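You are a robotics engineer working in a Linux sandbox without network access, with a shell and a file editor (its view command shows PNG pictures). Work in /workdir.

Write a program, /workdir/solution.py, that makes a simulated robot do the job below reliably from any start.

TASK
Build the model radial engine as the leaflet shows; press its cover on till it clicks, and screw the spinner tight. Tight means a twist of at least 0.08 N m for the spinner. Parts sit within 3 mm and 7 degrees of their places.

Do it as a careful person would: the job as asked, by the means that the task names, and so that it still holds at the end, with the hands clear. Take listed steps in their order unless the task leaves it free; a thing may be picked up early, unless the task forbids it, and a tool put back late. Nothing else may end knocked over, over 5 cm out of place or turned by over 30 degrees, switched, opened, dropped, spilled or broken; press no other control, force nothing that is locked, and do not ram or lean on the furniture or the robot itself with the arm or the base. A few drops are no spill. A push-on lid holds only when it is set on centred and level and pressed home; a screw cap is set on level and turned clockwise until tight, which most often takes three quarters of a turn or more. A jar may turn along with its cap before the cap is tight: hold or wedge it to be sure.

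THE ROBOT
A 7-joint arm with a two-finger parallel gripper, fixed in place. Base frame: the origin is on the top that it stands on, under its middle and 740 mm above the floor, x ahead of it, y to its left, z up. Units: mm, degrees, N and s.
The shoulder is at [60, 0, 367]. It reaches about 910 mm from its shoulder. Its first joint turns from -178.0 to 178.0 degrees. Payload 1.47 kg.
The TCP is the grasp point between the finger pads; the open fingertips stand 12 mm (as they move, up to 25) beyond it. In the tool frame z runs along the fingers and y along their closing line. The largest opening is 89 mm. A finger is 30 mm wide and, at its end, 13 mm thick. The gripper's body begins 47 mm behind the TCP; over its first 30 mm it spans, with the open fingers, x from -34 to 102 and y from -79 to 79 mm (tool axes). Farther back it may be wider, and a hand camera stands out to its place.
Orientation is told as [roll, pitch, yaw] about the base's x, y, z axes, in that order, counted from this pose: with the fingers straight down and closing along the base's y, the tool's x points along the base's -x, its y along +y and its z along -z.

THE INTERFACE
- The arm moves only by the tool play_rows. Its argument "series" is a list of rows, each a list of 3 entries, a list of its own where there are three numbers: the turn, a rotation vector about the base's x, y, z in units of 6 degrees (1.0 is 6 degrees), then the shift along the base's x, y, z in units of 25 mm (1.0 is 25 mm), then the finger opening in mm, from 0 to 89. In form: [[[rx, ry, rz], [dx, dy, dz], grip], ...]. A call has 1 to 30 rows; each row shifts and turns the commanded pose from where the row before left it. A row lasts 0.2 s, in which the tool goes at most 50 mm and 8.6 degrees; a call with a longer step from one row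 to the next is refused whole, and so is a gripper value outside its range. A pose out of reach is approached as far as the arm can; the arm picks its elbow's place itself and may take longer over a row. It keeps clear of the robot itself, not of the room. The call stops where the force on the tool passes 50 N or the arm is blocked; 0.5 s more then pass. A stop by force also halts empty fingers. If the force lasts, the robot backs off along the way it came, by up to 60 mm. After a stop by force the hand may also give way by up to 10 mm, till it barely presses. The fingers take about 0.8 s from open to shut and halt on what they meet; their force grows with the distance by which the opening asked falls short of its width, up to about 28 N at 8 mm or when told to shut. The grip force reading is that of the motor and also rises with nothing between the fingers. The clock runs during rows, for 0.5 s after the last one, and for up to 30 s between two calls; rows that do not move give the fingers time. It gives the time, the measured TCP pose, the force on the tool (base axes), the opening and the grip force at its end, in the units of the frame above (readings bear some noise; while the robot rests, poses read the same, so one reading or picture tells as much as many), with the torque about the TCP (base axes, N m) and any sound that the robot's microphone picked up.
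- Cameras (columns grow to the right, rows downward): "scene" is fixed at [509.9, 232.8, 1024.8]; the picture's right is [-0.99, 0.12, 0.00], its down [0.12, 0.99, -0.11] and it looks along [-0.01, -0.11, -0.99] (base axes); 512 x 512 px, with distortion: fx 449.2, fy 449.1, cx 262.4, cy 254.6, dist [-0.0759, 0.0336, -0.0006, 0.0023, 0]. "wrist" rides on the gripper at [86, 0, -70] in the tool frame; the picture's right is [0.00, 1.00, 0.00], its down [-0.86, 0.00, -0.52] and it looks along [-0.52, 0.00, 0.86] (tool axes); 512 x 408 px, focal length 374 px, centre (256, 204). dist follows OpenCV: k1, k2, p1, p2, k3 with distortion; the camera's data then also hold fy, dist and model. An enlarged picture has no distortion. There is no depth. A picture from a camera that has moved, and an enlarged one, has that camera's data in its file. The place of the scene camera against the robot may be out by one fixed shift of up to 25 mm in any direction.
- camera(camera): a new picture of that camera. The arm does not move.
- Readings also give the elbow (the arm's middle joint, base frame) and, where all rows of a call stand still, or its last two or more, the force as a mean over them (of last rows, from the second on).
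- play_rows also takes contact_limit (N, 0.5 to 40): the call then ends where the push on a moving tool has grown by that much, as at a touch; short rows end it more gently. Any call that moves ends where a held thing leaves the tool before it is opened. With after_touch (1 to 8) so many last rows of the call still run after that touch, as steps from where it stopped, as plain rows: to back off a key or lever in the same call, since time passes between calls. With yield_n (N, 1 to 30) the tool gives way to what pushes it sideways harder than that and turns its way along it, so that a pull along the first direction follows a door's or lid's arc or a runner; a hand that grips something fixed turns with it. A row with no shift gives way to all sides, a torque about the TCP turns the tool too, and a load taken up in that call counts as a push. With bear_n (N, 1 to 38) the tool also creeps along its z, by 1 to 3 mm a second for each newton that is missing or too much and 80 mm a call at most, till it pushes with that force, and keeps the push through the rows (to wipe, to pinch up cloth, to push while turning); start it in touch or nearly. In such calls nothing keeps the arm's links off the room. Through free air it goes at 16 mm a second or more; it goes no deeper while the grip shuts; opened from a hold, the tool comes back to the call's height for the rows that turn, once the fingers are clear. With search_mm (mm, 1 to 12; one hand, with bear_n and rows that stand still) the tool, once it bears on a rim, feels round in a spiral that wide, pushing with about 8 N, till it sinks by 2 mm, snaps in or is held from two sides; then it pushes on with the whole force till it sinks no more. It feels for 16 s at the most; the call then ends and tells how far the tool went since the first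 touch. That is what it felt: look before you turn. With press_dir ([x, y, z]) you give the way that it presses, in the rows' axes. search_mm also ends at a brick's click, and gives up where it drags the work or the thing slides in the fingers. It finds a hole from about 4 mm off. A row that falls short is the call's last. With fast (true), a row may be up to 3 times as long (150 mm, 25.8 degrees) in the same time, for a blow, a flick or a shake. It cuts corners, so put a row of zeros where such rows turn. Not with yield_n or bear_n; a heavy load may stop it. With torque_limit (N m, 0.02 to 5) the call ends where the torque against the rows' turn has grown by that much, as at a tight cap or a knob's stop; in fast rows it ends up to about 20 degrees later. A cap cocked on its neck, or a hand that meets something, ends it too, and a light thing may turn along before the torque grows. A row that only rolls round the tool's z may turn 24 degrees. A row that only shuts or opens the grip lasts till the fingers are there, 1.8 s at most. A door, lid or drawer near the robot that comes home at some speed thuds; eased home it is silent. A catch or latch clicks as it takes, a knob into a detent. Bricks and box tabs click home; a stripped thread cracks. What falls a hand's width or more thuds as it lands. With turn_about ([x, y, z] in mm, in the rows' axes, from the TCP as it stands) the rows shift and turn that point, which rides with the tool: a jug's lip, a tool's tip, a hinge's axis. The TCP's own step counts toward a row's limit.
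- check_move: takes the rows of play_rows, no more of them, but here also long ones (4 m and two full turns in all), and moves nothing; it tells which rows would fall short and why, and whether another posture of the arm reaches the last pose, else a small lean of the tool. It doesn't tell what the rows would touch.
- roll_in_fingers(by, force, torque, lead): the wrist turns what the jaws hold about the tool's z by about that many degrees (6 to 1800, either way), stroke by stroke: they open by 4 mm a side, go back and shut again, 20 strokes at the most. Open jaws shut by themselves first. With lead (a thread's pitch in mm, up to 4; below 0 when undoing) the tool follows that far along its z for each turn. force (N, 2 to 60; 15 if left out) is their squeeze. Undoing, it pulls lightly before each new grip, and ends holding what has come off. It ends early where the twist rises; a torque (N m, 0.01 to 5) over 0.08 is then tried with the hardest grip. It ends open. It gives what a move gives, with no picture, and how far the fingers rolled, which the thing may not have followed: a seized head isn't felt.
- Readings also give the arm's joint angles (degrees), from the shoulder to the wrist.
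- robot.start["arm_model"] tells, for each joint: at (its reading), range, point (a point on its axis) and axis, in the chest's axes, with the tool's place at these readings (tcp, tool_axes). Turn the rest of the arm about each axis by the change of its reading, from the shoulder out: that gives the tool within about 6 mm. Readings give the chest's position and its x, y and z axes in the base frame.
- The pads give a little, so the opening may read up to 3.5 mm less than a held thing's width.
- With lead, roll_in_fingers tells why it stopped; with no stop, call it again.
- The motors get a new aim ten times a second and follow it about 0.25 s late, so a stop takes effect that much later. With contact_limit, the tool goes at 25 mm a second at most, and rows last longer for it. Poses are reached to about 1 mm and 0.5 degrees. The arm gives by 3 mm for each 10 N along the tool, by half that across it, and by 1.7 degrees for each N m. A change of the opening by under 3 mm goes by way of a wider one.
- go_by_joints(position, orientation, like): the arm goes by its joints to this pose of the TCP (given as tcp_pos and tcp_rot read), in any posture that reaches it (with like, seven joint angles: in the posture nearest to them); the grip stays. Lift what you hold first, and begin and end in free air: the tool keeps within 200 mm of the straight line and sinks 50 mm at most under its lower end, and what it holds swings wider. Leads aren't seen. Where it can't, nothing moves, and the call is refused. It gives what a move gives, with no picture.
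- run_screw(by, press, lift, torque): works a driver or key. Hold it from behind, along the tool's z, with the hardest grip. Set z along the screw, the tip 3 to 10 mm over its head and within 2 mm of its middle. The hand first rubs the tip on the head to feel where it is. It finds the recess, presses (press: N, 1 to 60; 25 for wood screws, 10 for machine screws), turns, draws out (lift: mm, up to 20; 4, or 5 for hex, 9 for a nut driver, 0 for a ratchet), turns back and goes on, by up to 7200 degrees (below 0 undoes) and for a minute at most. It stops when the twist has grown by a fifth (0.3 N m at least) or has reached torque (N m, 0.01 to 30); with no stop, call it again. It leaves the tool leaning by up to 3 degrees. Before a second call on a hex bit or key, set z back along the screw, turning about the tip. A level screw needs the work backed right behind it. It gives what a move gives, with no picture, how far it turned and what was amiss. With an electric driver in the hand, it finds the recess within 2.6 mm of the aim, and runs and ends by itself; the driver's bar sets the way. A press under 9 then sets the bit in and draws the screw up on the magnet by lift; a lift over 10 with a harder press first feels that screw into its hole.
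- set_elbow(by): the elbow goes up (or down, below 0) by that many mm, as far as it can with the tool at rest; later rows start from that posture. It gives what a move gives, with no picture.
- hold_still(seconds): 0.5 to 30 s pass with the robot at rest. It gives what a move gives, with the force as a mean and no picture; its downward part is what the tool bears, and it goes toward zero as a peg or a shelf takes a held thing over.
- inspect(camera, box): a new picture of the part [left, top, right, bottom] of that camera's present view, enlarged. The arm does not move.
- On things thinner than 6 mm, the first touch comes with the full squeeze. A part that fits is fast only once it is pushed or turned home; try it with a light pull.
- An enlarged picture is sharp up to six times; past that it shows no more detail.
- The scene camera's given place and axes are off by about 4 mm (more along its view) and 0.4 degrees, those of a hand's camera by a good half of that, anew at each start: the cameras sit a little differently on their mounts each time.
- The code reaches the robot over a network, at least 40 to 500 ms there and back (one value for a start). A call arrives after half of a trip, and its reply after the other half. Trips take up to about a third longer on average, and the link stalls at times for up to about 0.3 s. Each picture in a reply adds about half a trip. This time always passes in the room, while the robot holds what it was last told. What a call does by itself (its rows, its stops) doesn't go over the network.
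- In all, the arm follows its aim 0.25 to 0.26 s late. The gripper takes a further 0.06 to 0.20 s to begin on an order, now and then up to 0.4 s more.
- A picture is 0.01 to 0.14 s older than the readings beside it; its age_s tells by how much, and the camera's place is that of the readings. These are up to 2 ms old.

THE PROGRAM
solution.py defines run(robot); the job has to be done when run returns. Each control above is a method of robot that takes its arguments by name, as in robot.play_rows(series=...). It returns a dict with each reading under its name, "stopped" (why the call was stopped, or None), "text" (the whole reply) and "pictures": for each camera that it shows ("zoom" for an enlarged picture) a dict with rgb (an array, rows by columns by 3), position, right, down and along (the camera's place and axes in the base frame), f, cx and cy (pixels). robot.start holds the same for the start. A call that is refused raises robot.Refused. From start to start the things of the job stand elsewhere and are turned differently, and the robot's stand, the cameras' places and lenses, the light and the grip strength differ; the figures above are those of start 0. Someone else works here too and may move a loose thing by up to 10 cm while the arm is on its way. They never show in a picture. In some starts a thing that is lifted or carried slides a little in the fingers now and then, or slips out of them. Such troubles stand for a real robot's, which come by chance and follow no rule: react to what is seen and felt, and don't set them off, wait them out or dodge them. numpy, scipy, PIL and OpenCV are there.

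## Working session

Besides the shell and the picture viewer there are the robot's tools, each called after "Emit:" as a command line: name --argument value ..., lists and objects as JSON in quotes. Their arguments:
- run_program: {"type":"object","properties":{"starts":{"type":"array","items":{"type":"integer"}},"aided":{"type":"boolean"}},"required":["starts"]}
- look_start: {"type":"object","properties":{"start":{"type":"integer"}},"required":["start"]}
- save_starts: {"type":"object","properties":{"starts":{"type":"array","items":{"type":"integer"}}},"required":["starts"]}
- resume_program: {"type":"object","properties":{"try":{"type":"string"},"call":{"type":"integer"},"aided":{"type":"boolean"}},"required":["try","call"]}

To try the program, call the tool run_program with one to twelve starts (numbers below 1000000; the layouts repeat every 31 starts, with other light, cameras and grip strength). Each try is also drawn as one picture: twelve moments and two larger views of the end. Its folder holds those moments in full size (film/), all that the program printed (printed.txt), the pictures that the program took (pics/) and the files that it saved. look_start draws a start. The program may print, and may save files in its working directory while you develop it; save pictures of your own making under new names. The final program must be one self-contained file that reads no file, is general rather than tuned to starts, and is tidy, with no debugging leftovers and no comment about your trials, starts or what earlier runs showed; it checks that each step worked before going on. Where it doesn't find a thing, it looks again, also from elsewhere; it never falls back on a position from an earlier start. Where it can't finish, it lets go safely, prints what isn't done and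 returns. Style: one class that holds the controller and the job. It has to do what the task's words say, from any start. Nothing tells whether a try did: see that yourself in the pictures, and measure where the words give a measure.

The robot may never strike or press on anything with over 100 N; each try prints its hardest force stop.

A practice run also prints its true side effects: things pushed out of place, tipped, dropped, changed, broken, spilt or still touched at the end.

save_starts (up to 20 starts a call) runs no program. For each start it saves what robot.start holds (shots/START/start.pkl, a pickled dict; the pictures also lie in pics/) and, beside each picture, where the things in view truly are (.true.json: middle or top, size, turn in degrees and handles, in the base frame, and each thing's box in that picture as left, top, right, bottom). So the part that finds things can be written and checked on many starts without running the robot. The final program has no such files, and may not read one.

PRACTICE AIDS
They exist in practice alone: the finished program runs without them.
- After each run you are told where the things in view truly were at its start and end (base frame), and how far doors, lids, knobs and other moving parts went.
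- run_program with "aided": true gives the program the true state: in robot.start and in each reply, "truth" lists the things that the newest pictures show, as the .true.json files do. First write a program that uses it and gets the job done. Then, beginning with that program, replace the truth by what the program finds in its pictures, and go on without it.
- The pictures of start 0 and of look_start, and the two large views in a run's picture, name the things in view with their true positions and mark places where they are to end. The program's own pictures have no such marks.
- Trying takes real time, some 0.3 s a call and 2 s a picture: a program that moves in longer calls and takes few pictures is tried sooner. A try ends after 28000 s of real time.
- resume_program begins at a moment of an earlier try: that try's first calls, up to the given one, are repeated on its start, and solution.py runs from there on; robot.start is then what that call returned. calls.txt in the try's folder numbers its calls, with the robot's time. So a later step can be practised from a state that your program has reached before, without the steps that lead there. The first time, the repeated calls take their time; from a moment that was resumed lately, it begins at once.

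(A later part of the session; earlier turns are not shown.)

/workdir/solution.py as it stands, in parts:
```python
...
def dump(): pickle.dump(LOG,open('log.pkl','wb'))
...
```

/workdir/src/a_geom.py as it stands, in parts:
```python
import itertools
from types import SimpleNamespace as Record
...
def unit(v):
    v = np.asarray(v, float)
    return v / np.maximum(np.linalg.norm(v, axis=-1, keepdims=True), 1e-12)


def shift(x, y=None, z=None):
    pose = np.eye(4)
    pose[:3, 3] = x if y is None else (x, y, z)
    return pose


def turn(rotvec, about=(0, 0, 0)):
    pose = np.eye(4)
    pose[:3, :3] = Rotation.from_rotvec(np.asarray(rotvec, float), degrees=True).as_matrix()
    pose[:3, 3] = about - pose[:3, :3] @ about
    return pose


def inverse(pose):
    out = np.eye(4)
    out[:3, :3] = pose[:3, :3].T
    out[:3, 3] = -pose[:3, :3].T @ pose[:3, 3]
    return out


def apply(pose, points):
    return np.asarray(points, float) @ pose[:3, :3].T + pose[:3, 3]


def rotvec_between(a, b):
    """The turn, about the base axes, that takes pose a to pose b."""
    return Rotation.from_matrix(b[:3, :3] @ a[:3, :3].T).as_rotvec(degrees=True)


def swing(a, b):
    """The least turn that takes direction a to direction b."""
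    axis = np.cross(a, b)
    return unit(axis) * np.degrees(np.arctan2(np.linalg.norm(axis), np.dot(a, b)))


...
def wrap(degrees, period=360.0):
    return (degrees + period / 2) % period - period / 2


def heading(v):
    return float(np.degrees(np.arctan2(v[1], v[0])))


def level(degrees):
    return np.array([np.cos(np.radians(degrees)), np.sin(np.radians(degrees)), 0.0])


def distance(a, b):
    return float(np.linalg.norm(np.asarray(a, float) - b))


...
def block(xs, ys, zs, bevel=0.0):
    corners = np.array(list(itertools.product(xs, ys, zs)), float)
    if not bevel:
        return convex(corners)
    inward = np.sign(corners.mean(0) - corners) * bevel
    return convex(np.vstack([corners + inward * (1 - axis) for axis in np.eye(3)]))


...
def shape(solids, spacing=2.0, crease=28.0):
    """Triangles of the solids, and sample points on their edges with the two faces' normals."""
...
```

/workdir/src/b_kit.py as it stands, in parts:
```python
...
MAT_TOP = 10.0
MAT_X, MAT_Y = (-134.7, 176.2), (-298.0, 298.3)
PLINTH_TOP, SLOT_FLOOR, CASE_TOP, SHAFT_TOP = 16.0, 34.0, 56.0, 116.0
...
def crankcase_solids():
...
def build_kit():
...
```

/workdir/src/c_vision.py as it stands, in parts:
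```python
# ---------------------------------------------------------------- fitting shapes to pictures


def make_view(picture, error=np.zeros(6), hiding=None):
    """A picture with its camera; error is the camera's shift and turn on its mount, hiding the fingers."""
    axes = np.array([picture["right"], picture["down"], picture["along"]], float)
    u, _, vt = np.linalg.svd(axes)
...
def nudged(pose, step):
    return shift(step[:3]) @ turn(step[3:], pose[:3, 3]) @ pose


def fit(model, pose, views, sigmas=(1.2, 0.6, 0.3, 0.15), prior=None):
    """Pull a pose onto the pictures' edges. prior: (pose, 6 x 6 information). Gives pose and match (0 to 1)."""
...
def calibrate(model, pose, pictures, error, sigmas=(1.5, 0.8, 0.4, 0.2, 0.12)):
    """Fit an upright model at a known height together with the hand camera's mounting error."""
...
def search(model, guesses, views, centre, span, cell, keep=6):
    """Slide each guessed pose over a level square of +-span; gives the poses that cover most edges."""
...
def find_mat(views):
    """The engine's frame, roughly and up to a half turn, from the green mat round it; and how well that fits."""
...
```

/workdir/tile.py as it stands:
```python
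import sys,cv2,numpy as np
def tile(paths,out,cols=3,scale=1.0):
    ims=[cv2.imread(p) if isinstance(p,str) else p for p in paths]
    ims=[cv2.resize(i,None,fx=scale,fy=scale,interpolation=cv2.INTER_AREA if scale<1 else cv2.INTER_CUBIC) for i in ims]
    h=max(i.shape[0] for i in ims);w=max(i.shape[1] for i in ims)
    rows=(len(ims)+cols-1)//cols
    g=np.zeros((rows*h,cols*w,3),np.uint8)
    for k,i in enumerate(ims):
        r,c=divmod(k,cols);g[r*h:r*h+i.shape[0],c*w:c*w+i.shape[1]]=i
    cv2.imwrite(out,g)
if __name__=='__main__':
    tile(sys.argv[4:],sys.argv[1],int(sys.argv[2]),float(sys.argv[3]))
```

```bash
cd /workdir && cat > src/d_hand.py <<'E'
# ---------------------------------------------------------------- the arm, the hand and the room they need

SHOULDER = np.array([60.0, 0.0, 367.0])
FINGERS_DOWN = np.diag([-1.0, 1.0, -1.0, 1.0])
STAND_X, STAND_Y, STAND_Z, PEDESTAL = (-125.0, 153.0), (-125.0, 225.0), (57.0, 103.0), 138.0
FULL_OPENING = 89.0


def pose_of(position, orientation):
    pose = shift(position)
    pose[:3, :3] = Rotation.from_euler("xyz", orientation, degrees=True).as_matrix()
    return pose @ FINGERS_DOWN


def camera_pose(picture):
    view = make_view({**picture, "rgb": np.zeros((2, 2, 3))})
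    pose = shift(view.eye)
    pose[:3, :3] = view.axes.T
    return pose


def polar(hand):
    """Radius, bearing and height round the first joint; sideways and inward lean; spin (180: camera outward)."""
    bearing = heading(hand[:3, 3] - SHOULDER)
    local = turn(-Z * bearing) @ hand
    lean = swing(-Z, local[:3, 2])
    spin = heading(-(turn(-lean) @ local)[:3, 0]) % 360
    return np.array([distance(hand[:2, 3], SHOULDER[:2]), bearing, hand[2, 3], lean[0], lean[1], spin])


def from_polar(q):
    place = SHOULDER * (1, 1, 0) + level(q[1]) * q[0] + Z * q[2]
    return shift(place) @ turn(Z * q[1]) @ turn((q[3], q[4], 0)) @ turn(Z * q[5]) @ FINGERS_DOWN


def wrist_of(hand):
    across = level(heading(hand[:3, 3] - SHOULDER) + 90)
    return hand[:3, 3] - 247 * hand[:3, 2] - 76 * unit(np.cross(hand[:3, 2], across))


def strain(hand):
    """How awkward a pose is for the arm; infinite where it is out of reach."""
    _, bearing, _, sideways, inward, spin = polar(hand)
    wrist = wrist_of(hand) - SHOULDER
    stretch, spare = np.linalg.norm(wrist), 168 - abs(spin - 180) - 0.5 * abs(sideways)
    if not 195 < stretch < 628 or wrist @ level(bearing) < 70 or spare < 0 or abs(sideways) > 45:
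        return np.inf
    return (max(stretch - 590, 230 - stretch, 0) / 25 + max(40 - spare, 0) / 25 + abs(spin - 180) / 400
            + (sideways / 20) ** 2 + (inward / 45) ** 2)


def fingertip(opening):
    """How far the fingertips stand beyond the TCP; the fingers swing on a linkage."""
    return 25.4 - 50.5 + np.sqrt(50.5 ** 2 - (opening / 2 - 10) ** 2)


def skin(xs, ys, zs, spacing):
    """Points on the faces of a box."""
    axes = [np.linspace(a, b, int(abs(b - a) / spacing) + 2) for a, b in (xs, ys, zs)]
    grid = np.stack(np.meshgrid(*axes, indexing="ij"), -1)
    outer = np.ones(grid.shape[:3], bool)
    outer[1:-1, 1:-1, 1:-1] = False
    return grid[outer]


@functools.lru_cache(maxsize=None)
def hand_points(width, opening):
    """The room that the hand takes while it shuts from opening to width, in the tool's frame."""
    tip = max(fingertip(width), fingertip(opening))
    finger = np.vstack([skin((-15, 15), (width / 2, opening / 2 + 13), (tip - 24, tip), 3),
                        skin((-16, 16), (opening / 2, opening / 2 + 22), (tip - 42, tip - 24), 6),
                        skin((-19, 19), (opening / 2, max(opening / 2 + 34, 62)), (-47, tip - 42), 7)])
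    rings = [level(a) * 55 + Z * z for a in range(0, 360, 20) for z in range(-300, -130, 25)]
    return np.vstack([finger, finger * (1, -1, 1), skin((-34, 102), (-79, 79), (-77, -47), 7),
                      skin((-50, 110), (-60, 60), (-130, -78), 20), rings])


def finger_faces(hand, opening):
    """Triangles round both fingers, a little oversize: what they hide from the camera."""
    tip = fingertip(opening) + 0.6
    fingers = [block((-15.8, 15.8), (s * (opening / 2 - 0.4), s * (opening / 2 + 30)), (-47, tip)) for s in (1, -1)]
    return apply(hand, np.vstack([corners[faces] for corners, faces in fingers]))


def height_map(placed):
    """The heights of some (pose, shape) pairs, in cells of 1 mm round the base."""
    heights = np.zeros((2000, 2000), np.float32)
    triangles = np.vstack([apply(pose, model.triangles) for pose, model in placed])
    triangles = triangles[np.cross(triangles[:, 1] - triangles[:, 0], triangles[:, 2] - triangles[:, 0])[:, 2] > 0.01]
    for corners in triangles[np.argsort(triangles[:, :, 2].max(1))]:
        cv2.fillConvexPoly(heights, np.rint((corners[:, :2] + 1000) * 8).astype(np.int32), float(corners[:, 2].max()), shift=3)
    return heights


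def widened(heights, by):
    return cv2.dilate(heights, cv2.getStructuringElement(cv2.MORPH_ELLIPSE, (2 * by + 1,) * 2))


def clearance(heights, points, overhang=False):
    """The least height of the points over the map and the robot's stand, whose plate overhangs its foot."""
    x, y, z = points.T
    column, row = np.clip(np.rint(points[:, :2]).astype(int) + 1000, 0, 1999).T
    stand = (x > STAND_X[0]) & (x < STAND_X[1]) & (y > STAND_Y[0]) & (y < STAND_Y[1])
    if overhang:
        stand &= (z > STAND_Z[0]) | (np.hypot(x, y) < PEDESTAL)
    return float(np.min(z - np.maximum(heights[row, column], stand * STAND_Z[1])))


def hand_clearance(heights, hand, points, overhang=False):
    wrist = wrist_of(hand) + np.array([level(a) * r - Z * d for a in range(0, 360, 30) for r, d in ((25, 62), (50, 55), (75, 30))])
    return clearance(heights, np.vstack([apply(hand, points), wrist]), overhang)


def line(start, end, step, turn_step=7.0):
    """Poses along the straight way from start (left out) to end."""
    spin = rotvec_between(start, end)
    count = int(max(distance(start[:3, 3], end[:3, 3]) / step, np.linalg.norm(spin) / turn_step)) + 1
    return [nudged(start, np.r_[end[:3, 3] - start[:3, 3], spin] * (k + 1) / count) for k in range(count)]
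E
sed -i 's/^import itertools/import functools\nimport itertools/' src/a_geom.py
cat > src/m_job.py <<'E'
# ---------------------------------------------------------------- the job


class Trouble(Exception):
    """A step did not work; the hand is still under control."""


class EngineBuilder:
    def __init__(self, robot):
        self.robot = robot
        self.kit = build_kit()
        self.case = shape(crankcase_solids(), 2.5)
        self.note(robot.start)
        self.aim, self.opening = self.hand, FULL_OPENING
        self.lens = robot.start["pictures"]["wrist"]
        self.mount = inverse(self.hand) @ camera_pose(self.lens)
        self.camera_error = np.zeros(6)
        self.mat = self.engine = self.leaflet = self.held = None
        self.loose, self.built = [], []

    # ---- moving

    def note(self, reply):
        self.reply, self.hand = reply, pose_of(reply["tcp_pos"], reply["tcp_rot"])
        return reply

    def play(self, poses, **options):
        """Run the hand through the poses; gives the reason if it was stopped on the way."""
        for first in range(0, len(poses), 30):
            rows = []
            for pose in poses[first:first + 30]:
                rows.append([(rotvec_between(self.aim, pose) / 6).tolist(), ((pose - self.aim)[:3, 3] / 25).tolist(),
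                             float(self.opening)])
                self.aim = pose
            reply = self.note(self.robot.play_rows(series=rows, **options))
            reason = reply["stopped"] or ("out of reach" in reply["text"] and "out of reach")
            if reason:
                self.aim = self.hand
                return reason
        return None

    def glide(self, poses):
        """A move through free air, ending at rest."""
        reason = self.play(poses + poses[-1:])
        if reason:
            raise Trouble(f"the arm was stopped ({reason})")
        self.aim = nudged(self.aim, 0.5 * np.r_[(self.hand - self.aim)[:3, 3], rotvec_between(self.aim, self.hand)])

    def carried_points(self):
        points = hand_points(round(self.opening), round(self.opening) + 10)
        return points if self.held is None else np.vstack([points, apply(self.held.pose, self.held.part.rough.points)])

    def travel(self, goal):
        """Up, round the base at a height that clears everything, and down to the goal."""
        start, end = polar(self.aim), polar(goal)
        end[1] = start[1] + wrap(end[1] - start[1])
        heights, points = widened(self.heights(), 8), self.carried_points()
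        way = np.linspace(start, end, 25)
        lift = np.array([25 - hand_clearance(heights, from_polar(q), points) for q in way])
        if distance(self.aim[:2, 3], goal[:2, 3]) > 8 or np.linalg.norm(rotvec_between(self.aim, goal)) > 8:
            way[:, 2] = np.maximum(way[:, 2], (way[:, 2] + lift).max())
        corners = [self.aim] + [from_polar(q) for q in way] + [goal]
        cost = [max(distance(a[:3, 3], b[:3, 3]) / 36, np.linalg.norm(rotvec_between(a, b)) / 7.5) + 1e-6
                for a, b in zip(corners, corners[1:])]
        marks = np.r_[0, np.cumsum(cost)]
        stations = np.vstack([start, way, end])
        stops = np.r_[np.linspace(0, marks[-1], int(marks[-1]) + 2)[1:-1], max(marks[-1] - 0.2, 0.8 * marks[-1]), marks[-1]]
        self.glide([from_polar([np.interp(s, marks, column) for column in stations.T]) for s in np.sort(stops)])

    def set_posture(self, goal):
        """Go by the joints, high over the table, so that the elbow ends up on top."""
        self.glide(line(self.aim, shift(Z * max(340 - self.aim[2, 3], 0)) @ self.aim, 30))
        _, bearing, _, _, _, spin = polar(goal)
        orientation = Rotation.from_matrix((goal @ FINGERS_DOWN)[:3, :3]).as_euler("xyz", degrees=True)
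        self.note(self.robot.go_by_joints(position=goal[:3, 3].tolist(), orientation=orientation.tolist(),
                                          like=[bearing, -10, 0, 125, 0, 55, 180 - spin]))
        self.aim = goal

    def heights(self):
        placed = [(self.mat, MAT), (self.engine, self.case), (self.engine, FRAME)]
        placed += [(item.pose, item.part.model) for item in self.loose]
        placed += [(self.engine @ item.pose, item.part.model) for item in self.built]
        return height_map(placed)

    # ---- looking

    def photo(self, box):
        picture = self.robot.inspect(camera="wrist", box=[int(v) for v in box])["pictures"]["zoom"]
        return make_view(picture, self.camera_error, finger_faces(self.hand, self.reply["width"]))

    def close_up(self, centre, radius):
        """An enlarged picture of the ball round centre."""
        local = apply(inverse(self.hand @ self.mount), centre)
        size = np.array(self.lens["rgb"].shape[1::-1])
        middle = local[:2] / local[2] * self.lens["f"] + (self.lens["cx"], self.lens["cy"])
        span = size * np.clip(2 * radius * self.lens["f"] / local[2] / size[1], 1 / 6, 1)
        corner = np.clip(middle - span / 2, 0, size - span)
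        return self.photo(np.r_[corner, corner + span])

    def sighting(self, target, way, slant, reach, above=10.0):
        """The hand's pose with the camera at reach from target, on its side toward the heading way,
        slant degrees off the vertical; the target shows that many degrees above the picture's middle."""
        ray = self.mount[:3, :3] @ apply(turn(X * above), Z)
        pitch = np.degrees(np.arctan2(-ray[0], ray[2])) - slant
        hand = turn(Z * (way + 180)) @ turn(Y * pitch) @ FINGERS_DOWN
        return shift(target - apply(hand, self.mount[:3, 3] + ray * reach)) @ hand

    def find_engine(self):
        """Find the mat, then the crankcase on it, and with that the hand camera's place on its mount."""
        size = self.robot.start["pictures"]["scene"]["rgb"].shape[1::-1]
        scene = self.robot.inspect(camera="scene", box=[0, 0, *size])["pictures"]["zoom"]
        frame, score = find_mat([make_view(scene)])
        centre = apply(frame, Z * CASE_TOP)
        bearing = heading(centre - SHOULDER)
        self.set_posture(self.sighting(centre, bearing, 5, 330))
        view = self.close_up(centre, 125)
        guesses = [frame @ turn(Z * (quarter + off)) for quarter in range(0, 360, 90) for off in range(-6, 7, 3)]
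        fits = [fit(self.case, pose, [view], prior=(pose, UPRIGHT)) for pose in search(self.case, guesses, [view], centre, 50, 1.5)]
        self.engine, match = max(fits, key=lambda entry: entry[1])
        self.mat = self.engine
        centre, pictures = apply(self.engine, Z * CASE_TOP), [view.picture]
        for way, slant, reach in ((-100, 30, 200), (-30, 35, 180), (30, 10, 190), (100, 30, 220)):
            self.travel(self.sighting(centre, bearing + way, slant, reach))
            pictures.append(self.close_up(centre, 68).picture)
        self.engine, self.camera_error, match = calibrate(self.case, self.engine, pictures, self.camera_error)
        self.mat = self.engine
        print("engine", score, match, self.engine[:3, 3], heading(self.engine[:3, 0]), self.camera_error)

    def survey_views(self):
        """Pictures of the mat and the table round it, in three strips."""
        along = self.mat[:3, 1] * np.sign(self.mat[:3, 1] @ (self.mat[:3, 3] - SHOULDER))
        views = []
        for strip, slant in ((-1, 20), (0, 3), (1, -5)):
            self.travel(self.sighting(apply(self.mat, X * 25) + along * 255 * strip, heading(along), slant, 440))
            views += [self.photo((left, 0, left + 280, 280)) for left in (0, 232)]
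        return views
E
cat >> src/b_kit.py <<'E'
MAT = shape([block(MAT_X, MAT_Y, (-MAT_TOP, 0))], 5.0)
FRAME = shape([block((-62, 62), (-62, 62), (0, 6.5))], 5.0)
E
python3 - <<'E'
import re
s=open('/workdir/src/c_vision.py').read()
s=s.replace('''pictures


def make_view''','''pictures

UPRIGHT = np.diag([0, 0, 1e4, 1e4, 1e4, 0])


def make_view''',1)
open('/workdir/src/c_vision.py','w').write(s)
E
cat > dbg1.py <<'E'
import time
np.set_printoptions(precision=2,suppress=True,linewidth=150)
def run(robot):
    t=time.time()
    j=EngineBuilder(robot); j.find_engine(); print(time.time()-t,j.reply['t']); j.survey_views(); print(time.time()-t,j.reply['t'],j.reply['joint angles'])
    import pickle; pickle.dump(dict(engine=j.engine,err=j.camera_error),open('state.pkl','wb'))
E
cat > mk.sh <<'E'
#!/bin/bash
python3 - "$@" <<'P'
import sys,glob
parts=[open(f).read().strip('\n') for f in sorted(glob.glob('/workdir/src/[a-y]_*.py'))+sys.argv[1:]]
out=''
for p in parts:
    out+=('' if not out else '\n\n' if p.startswith('    ') else '\n\n\n')+p
open('/workdir/solution.py','w').write(out+'\n')
P
python3 -c "compile(open('/workdir/solution.py').read(),'s','exec')"; wc -l /workdir/solution.py
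E
./mk.sh dbg1.py
```

```text
705 /workdir/solution.py
```

Emit:
run_program --starts '[2,11]'

```text
start 2: the program ran to its end; ended at 46 s after 21 calls; force stops 0; side effects: none; picture: runs/008_start2/film.png
truly, at the start (base frame, mm): exhaust ring middle [692.0, -53.0, 16.0], turned 180.0 degrees; finned cylinder middle [379.0, 3.0, 21.0], turned -67.0 degrees; finned cylinder middle [179.0, 26.0, 21.0], turned 100.0 degrees; finned cylinder middle [356.0, 126.0, 21.0], turned -55.0 degrees; finned cylinder middle [509.0, 188.0, 21.0], turned -65.0 degrees; finned cylinder middle [159.0, 122.0, 17.0], turned 163.0 degrees; finned cylinder middle [307.0, 223.0, 11.0], turned 19.0 degrees; finned cylinder middle [462.0, -146.0, 11.0], turned 8.0 degrees; ignition ring middle [794.0, 65.0, 12.0], turned -80.0 degrees; large gear middle [393.0, 188.0, 15.0], turned 86.0 degrees; small gear middle [670.0, 187.0, 15.0], turned 55.0 degrees; small gear middle [807.0, -27.0, 5.0], turned 170.0 degrees; small gear middle [620.0, 168.0, 15.0], turned -7.0 degrees; gear housing middle [761.0, 196.0, 19.0], turned -38.0 degrees; propeller middle [280.0, -87.0, 16.0], turned 180.0 degrees; hub plate middle [476.0, -65.0, 19.0], turned 180.0 degrees
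truly, at the end (base frame, mm): exhaust ring middle [692.0, -53.0, 16.0], turned 180.0 degrees; finned cylinder middle [379.0, 3.0, 21.0], turned -67.0 degrees; finned cylinder middle [179.0, 26.0, 21.0], turned 100.0 degrees; finned cylinder middle [356.0, 126.0, 21.0], turned -55.0 degrees; finned cylinder middle [509.0, 188.0, 21.0], turned -65.0 degrees; finned cylinder middle [159.0, 122.0, 17.0], turned 163.0 degrees; finned cylinder middle [307.0, 223.0, 11.0], turned 19.0 degrees; finned cylinder middle [462.0, -146.0, 11.0], turned 8.0 degrees; ignition ring middle [794.0, 65.0, 12.0], turned -80.0 degrees; large gear middle [393.0, 188.0, 15.0], turned 86.0 degrees; small gear middle [670.0, 187.0, 15.0], turned 55.0 degrees; small gear middle [807.0, -27.0, 5.0], turned 170.0 degrees; small gear middle [620.0, 168.0, 15.0], turned -7.0 degrees; gear housing middle [761.0, 196.0, 19.0], turned -38.0 degrees; propeller middle [280.0, -87.0, 16.0], turned 180.0 degrees; hub plate middle [476.0, -65.0, 19.0], turned 180.0 degrees
engine 0.7962013295346628 0.46264380651120124 [469.56  69.48  10.  ] -90.07211774509615 [ 0.35 -1.62  0.53 -0.01  0.04  0.16]
29.688938856124878 31.0
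40.687485694885254 45.0 [-35.6, 5.8, 41.1, 118.1, -11.2, 31.8, 12.8]

start 11: the program ran to its end; ended at 37 s after 21 calls; force stops 0; side effects: none; picture: runs/008_start11/film.png
truly, at the start (base frame, mm): exhaust ring middle [381.0, -597.0, 16.0], turned 135.0 degrees; finned cylinder middle [240.0, -404.0, 21.0], turned 144.0 degrees; finned cylinder middle [119.0, -393.0, 21.0], turned 130.0 degrees; finned cylinder middle [61.0, -293.0, 21.0], turned -113.0 degrees; finned cylinder middle [413.0, -494.0, 21.0], turned -103.0 degrees; finned cylinder middle [235.0, -144.0, 21.0], turned -53.0 degrees; finned cylinder middle [104.0, -202.0, 21.0], turned 173.0 degrees; ignition ring middle [517.0, -563.0, 16.0], turned 53.0 degrees; large gear middle [415.0, -404.0, 15.0], turned -94.0 degrees; small gear middle [621.0, -424.0, 5.0], turned -176.0 degrees; small gear middle [276.0, -229.0, 15.0], turned -167.0 degrees; small gear middle [188.0, -307.0, 15.0], turned 71.0 degrees; gear housing middle [530.0, -384.0, 22.0], turned 63.0 degrees; propeller middle [358.0, -246.0, 16.0], turned -40.0 degrees; hub plate middle [220.0, -453.0, 19.0], turned 135.0 degrees; crankcase cover middle [282.0, -490.0, 21.0], turned 142.0 degrees
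truly, at the end (base frame, mm): exhaust ring middle [381.0, -597.0, 16.0], turned 135.0 degrees; finned cylinder middle [240.0, -404.0, 21.0], turned 144.0 degrees; finned cylinder middle [119.0, -393.0, 21.0], turned 130.0 degrees; finned cylinder middle [61.0, -293.0, 21.0], turned -113.0 degrees; finned cylinder middle [413.0, -494.0, 21.0], turned -103.0 degrees; finned cylinder middle [17.0, -238.0, 21.0], turned 122.0 degrees; finned cylinder middle [235.0, -144.0, 21.0], turned -53.0 degrees; finned cylinder middle [104.0, -202.0, 21.0], turned 173.0 degrees; ignition ring middle [517.0, -563.0, 16.0], turned 53.0 degrees; large gear middle [415.0, -404.0, 15.0], turned -94.0 degrees; small gear middle [621.0, -424.0, 5.0], turned -176.0 degrees; small gear middle [276.0, -229.0, 15.0], turned -167.0 degrees; small gear middle [188.0, -307.0, 15.0], turned 71.0 degrees; gear housing middle [530.0, -384.0, 22.0], turned 63.0 degrees; propeller middle [358.0, -246.0, 16.0], turned -40.0 degrees; hub plate middle [220.0, -453.0, 19.0], turned 135.0 degrees
engine 0.7292708235072163 0.4484796707205221 [ 311.78 -353.22   10.  ] -134.68078892053077 [-0.58 -0.51  4.3  -0.01 -0.07  0.1 ]
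25.386679649353027 26.8
34.40532946586609 37.0 [-112.5, 18.5, 61.9, 111.4, -20.3, 35.1, 3.2]
```

```bash
cd /workdir && ls runs/008_start2/pics | tr '\n' ' '; python3 tile.py /tmp/a.png 4 1 $(ls runs/008_start2/pics/*zoom.png | tail -11)
```

```text
000_scene.json 000_scene.png 000_wrist.json 000_wrist.png 001_zoom.json 001_zoom.png 005_zoom.json 005_zoom.png 008_zoom.json 008_zoom.png 010_zoom.json 010_zoom.png 013_zoom.json 013_zoom.png 015_zoom.json 015_zoom.png 018_zoom.json 018_zoom.png 019_zoom.json 019_zoom.png 021_zoom.json 021_zoom.png 022_zoom.json 022_zoom.png 025_zoom.json 025_zoom.png 026_zoom.json 026_zoom.png 
```

View /tmp/a.png

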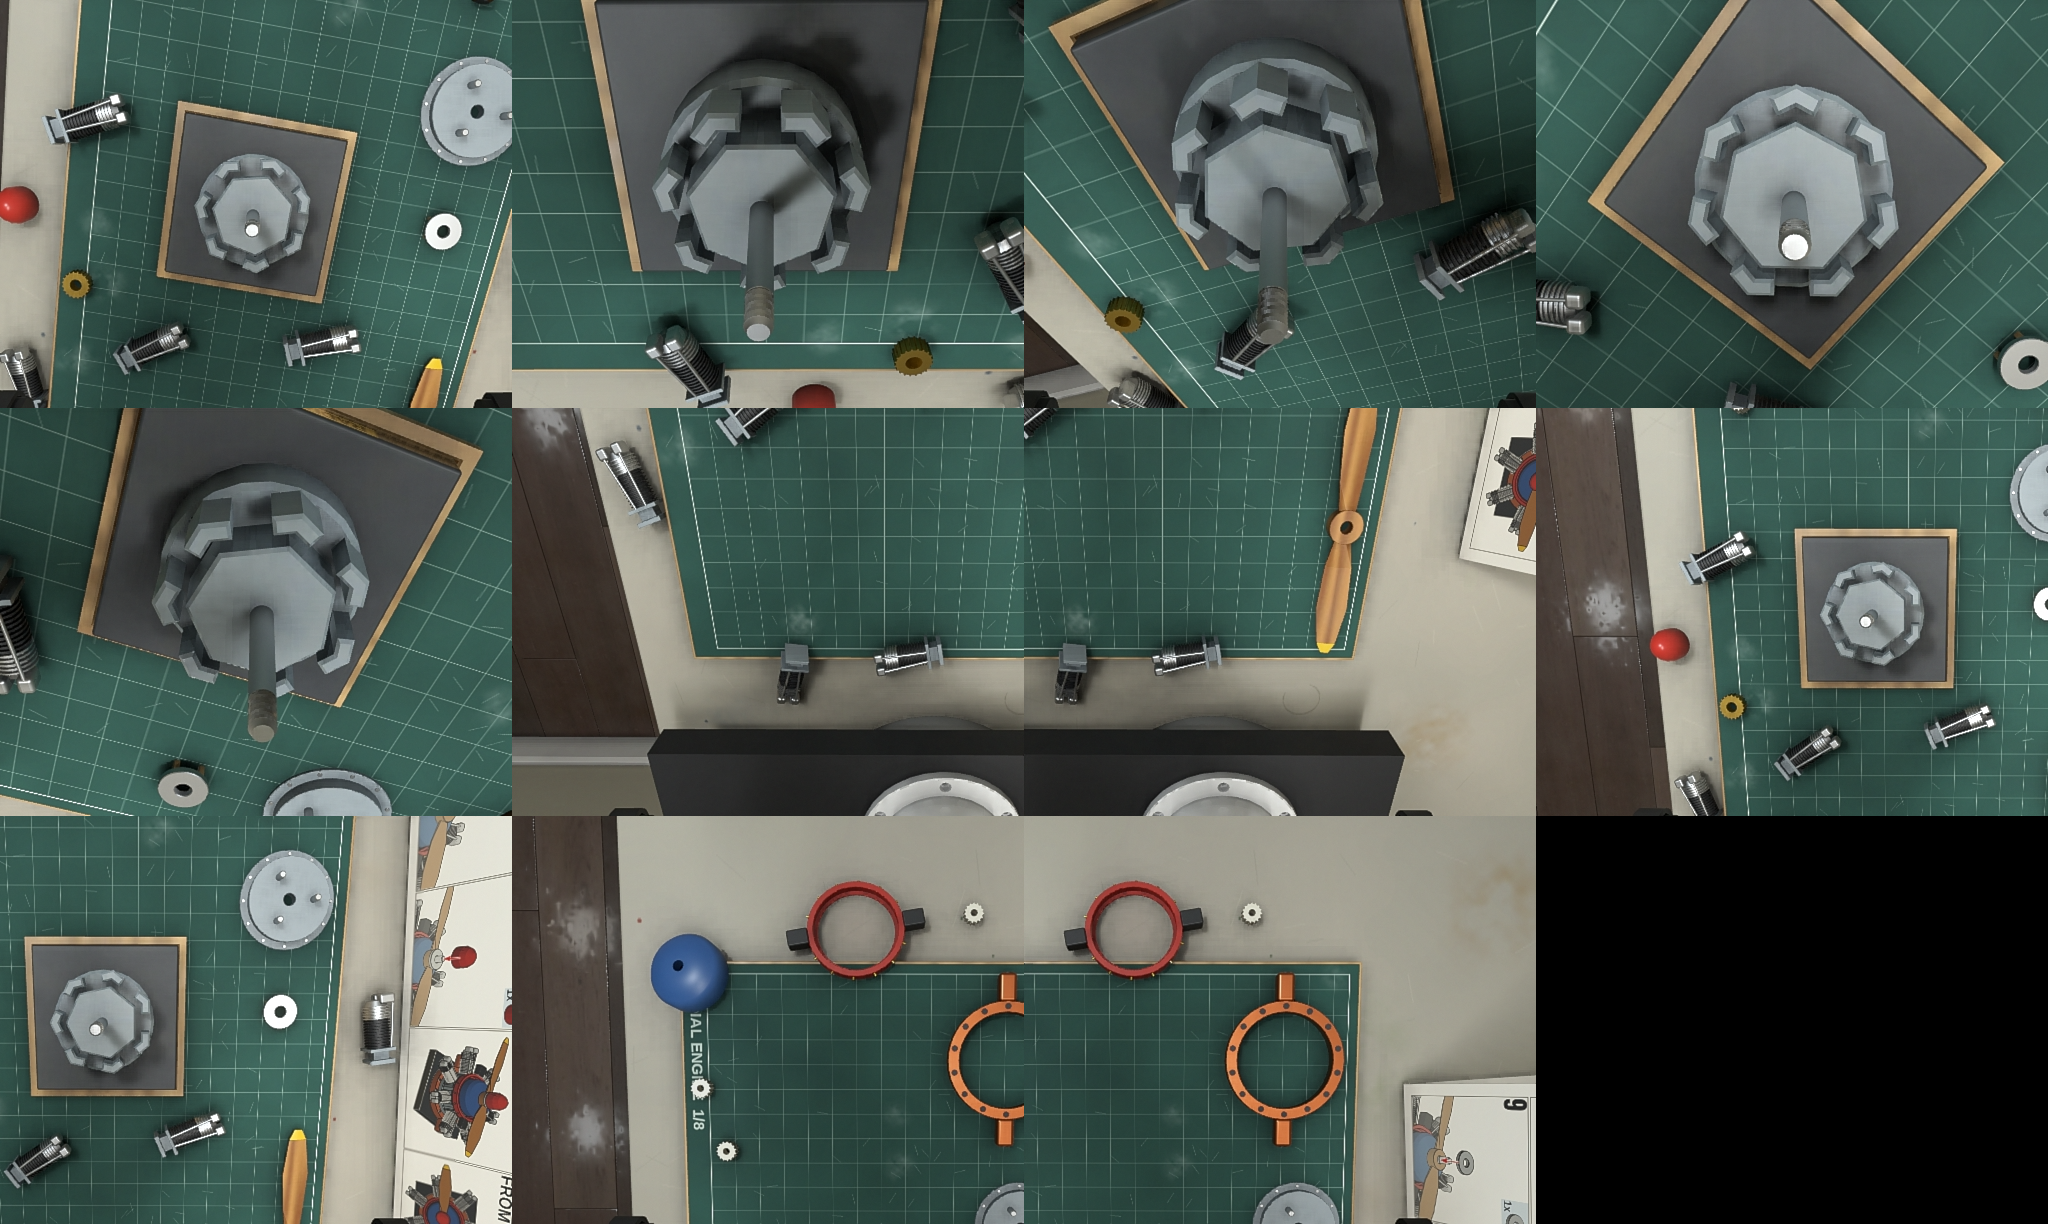

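```bash
cd /workdir && sed -i 's/self.photo((left, 0, left + 280, 280)) for left in (0, 232)/self.photo((left, 0, left + 351, 280)) for left in (0, 161)/' src/m_job.py && ./mk.sh dbg1.py
```

```text
705 /workdir/solution.py
```

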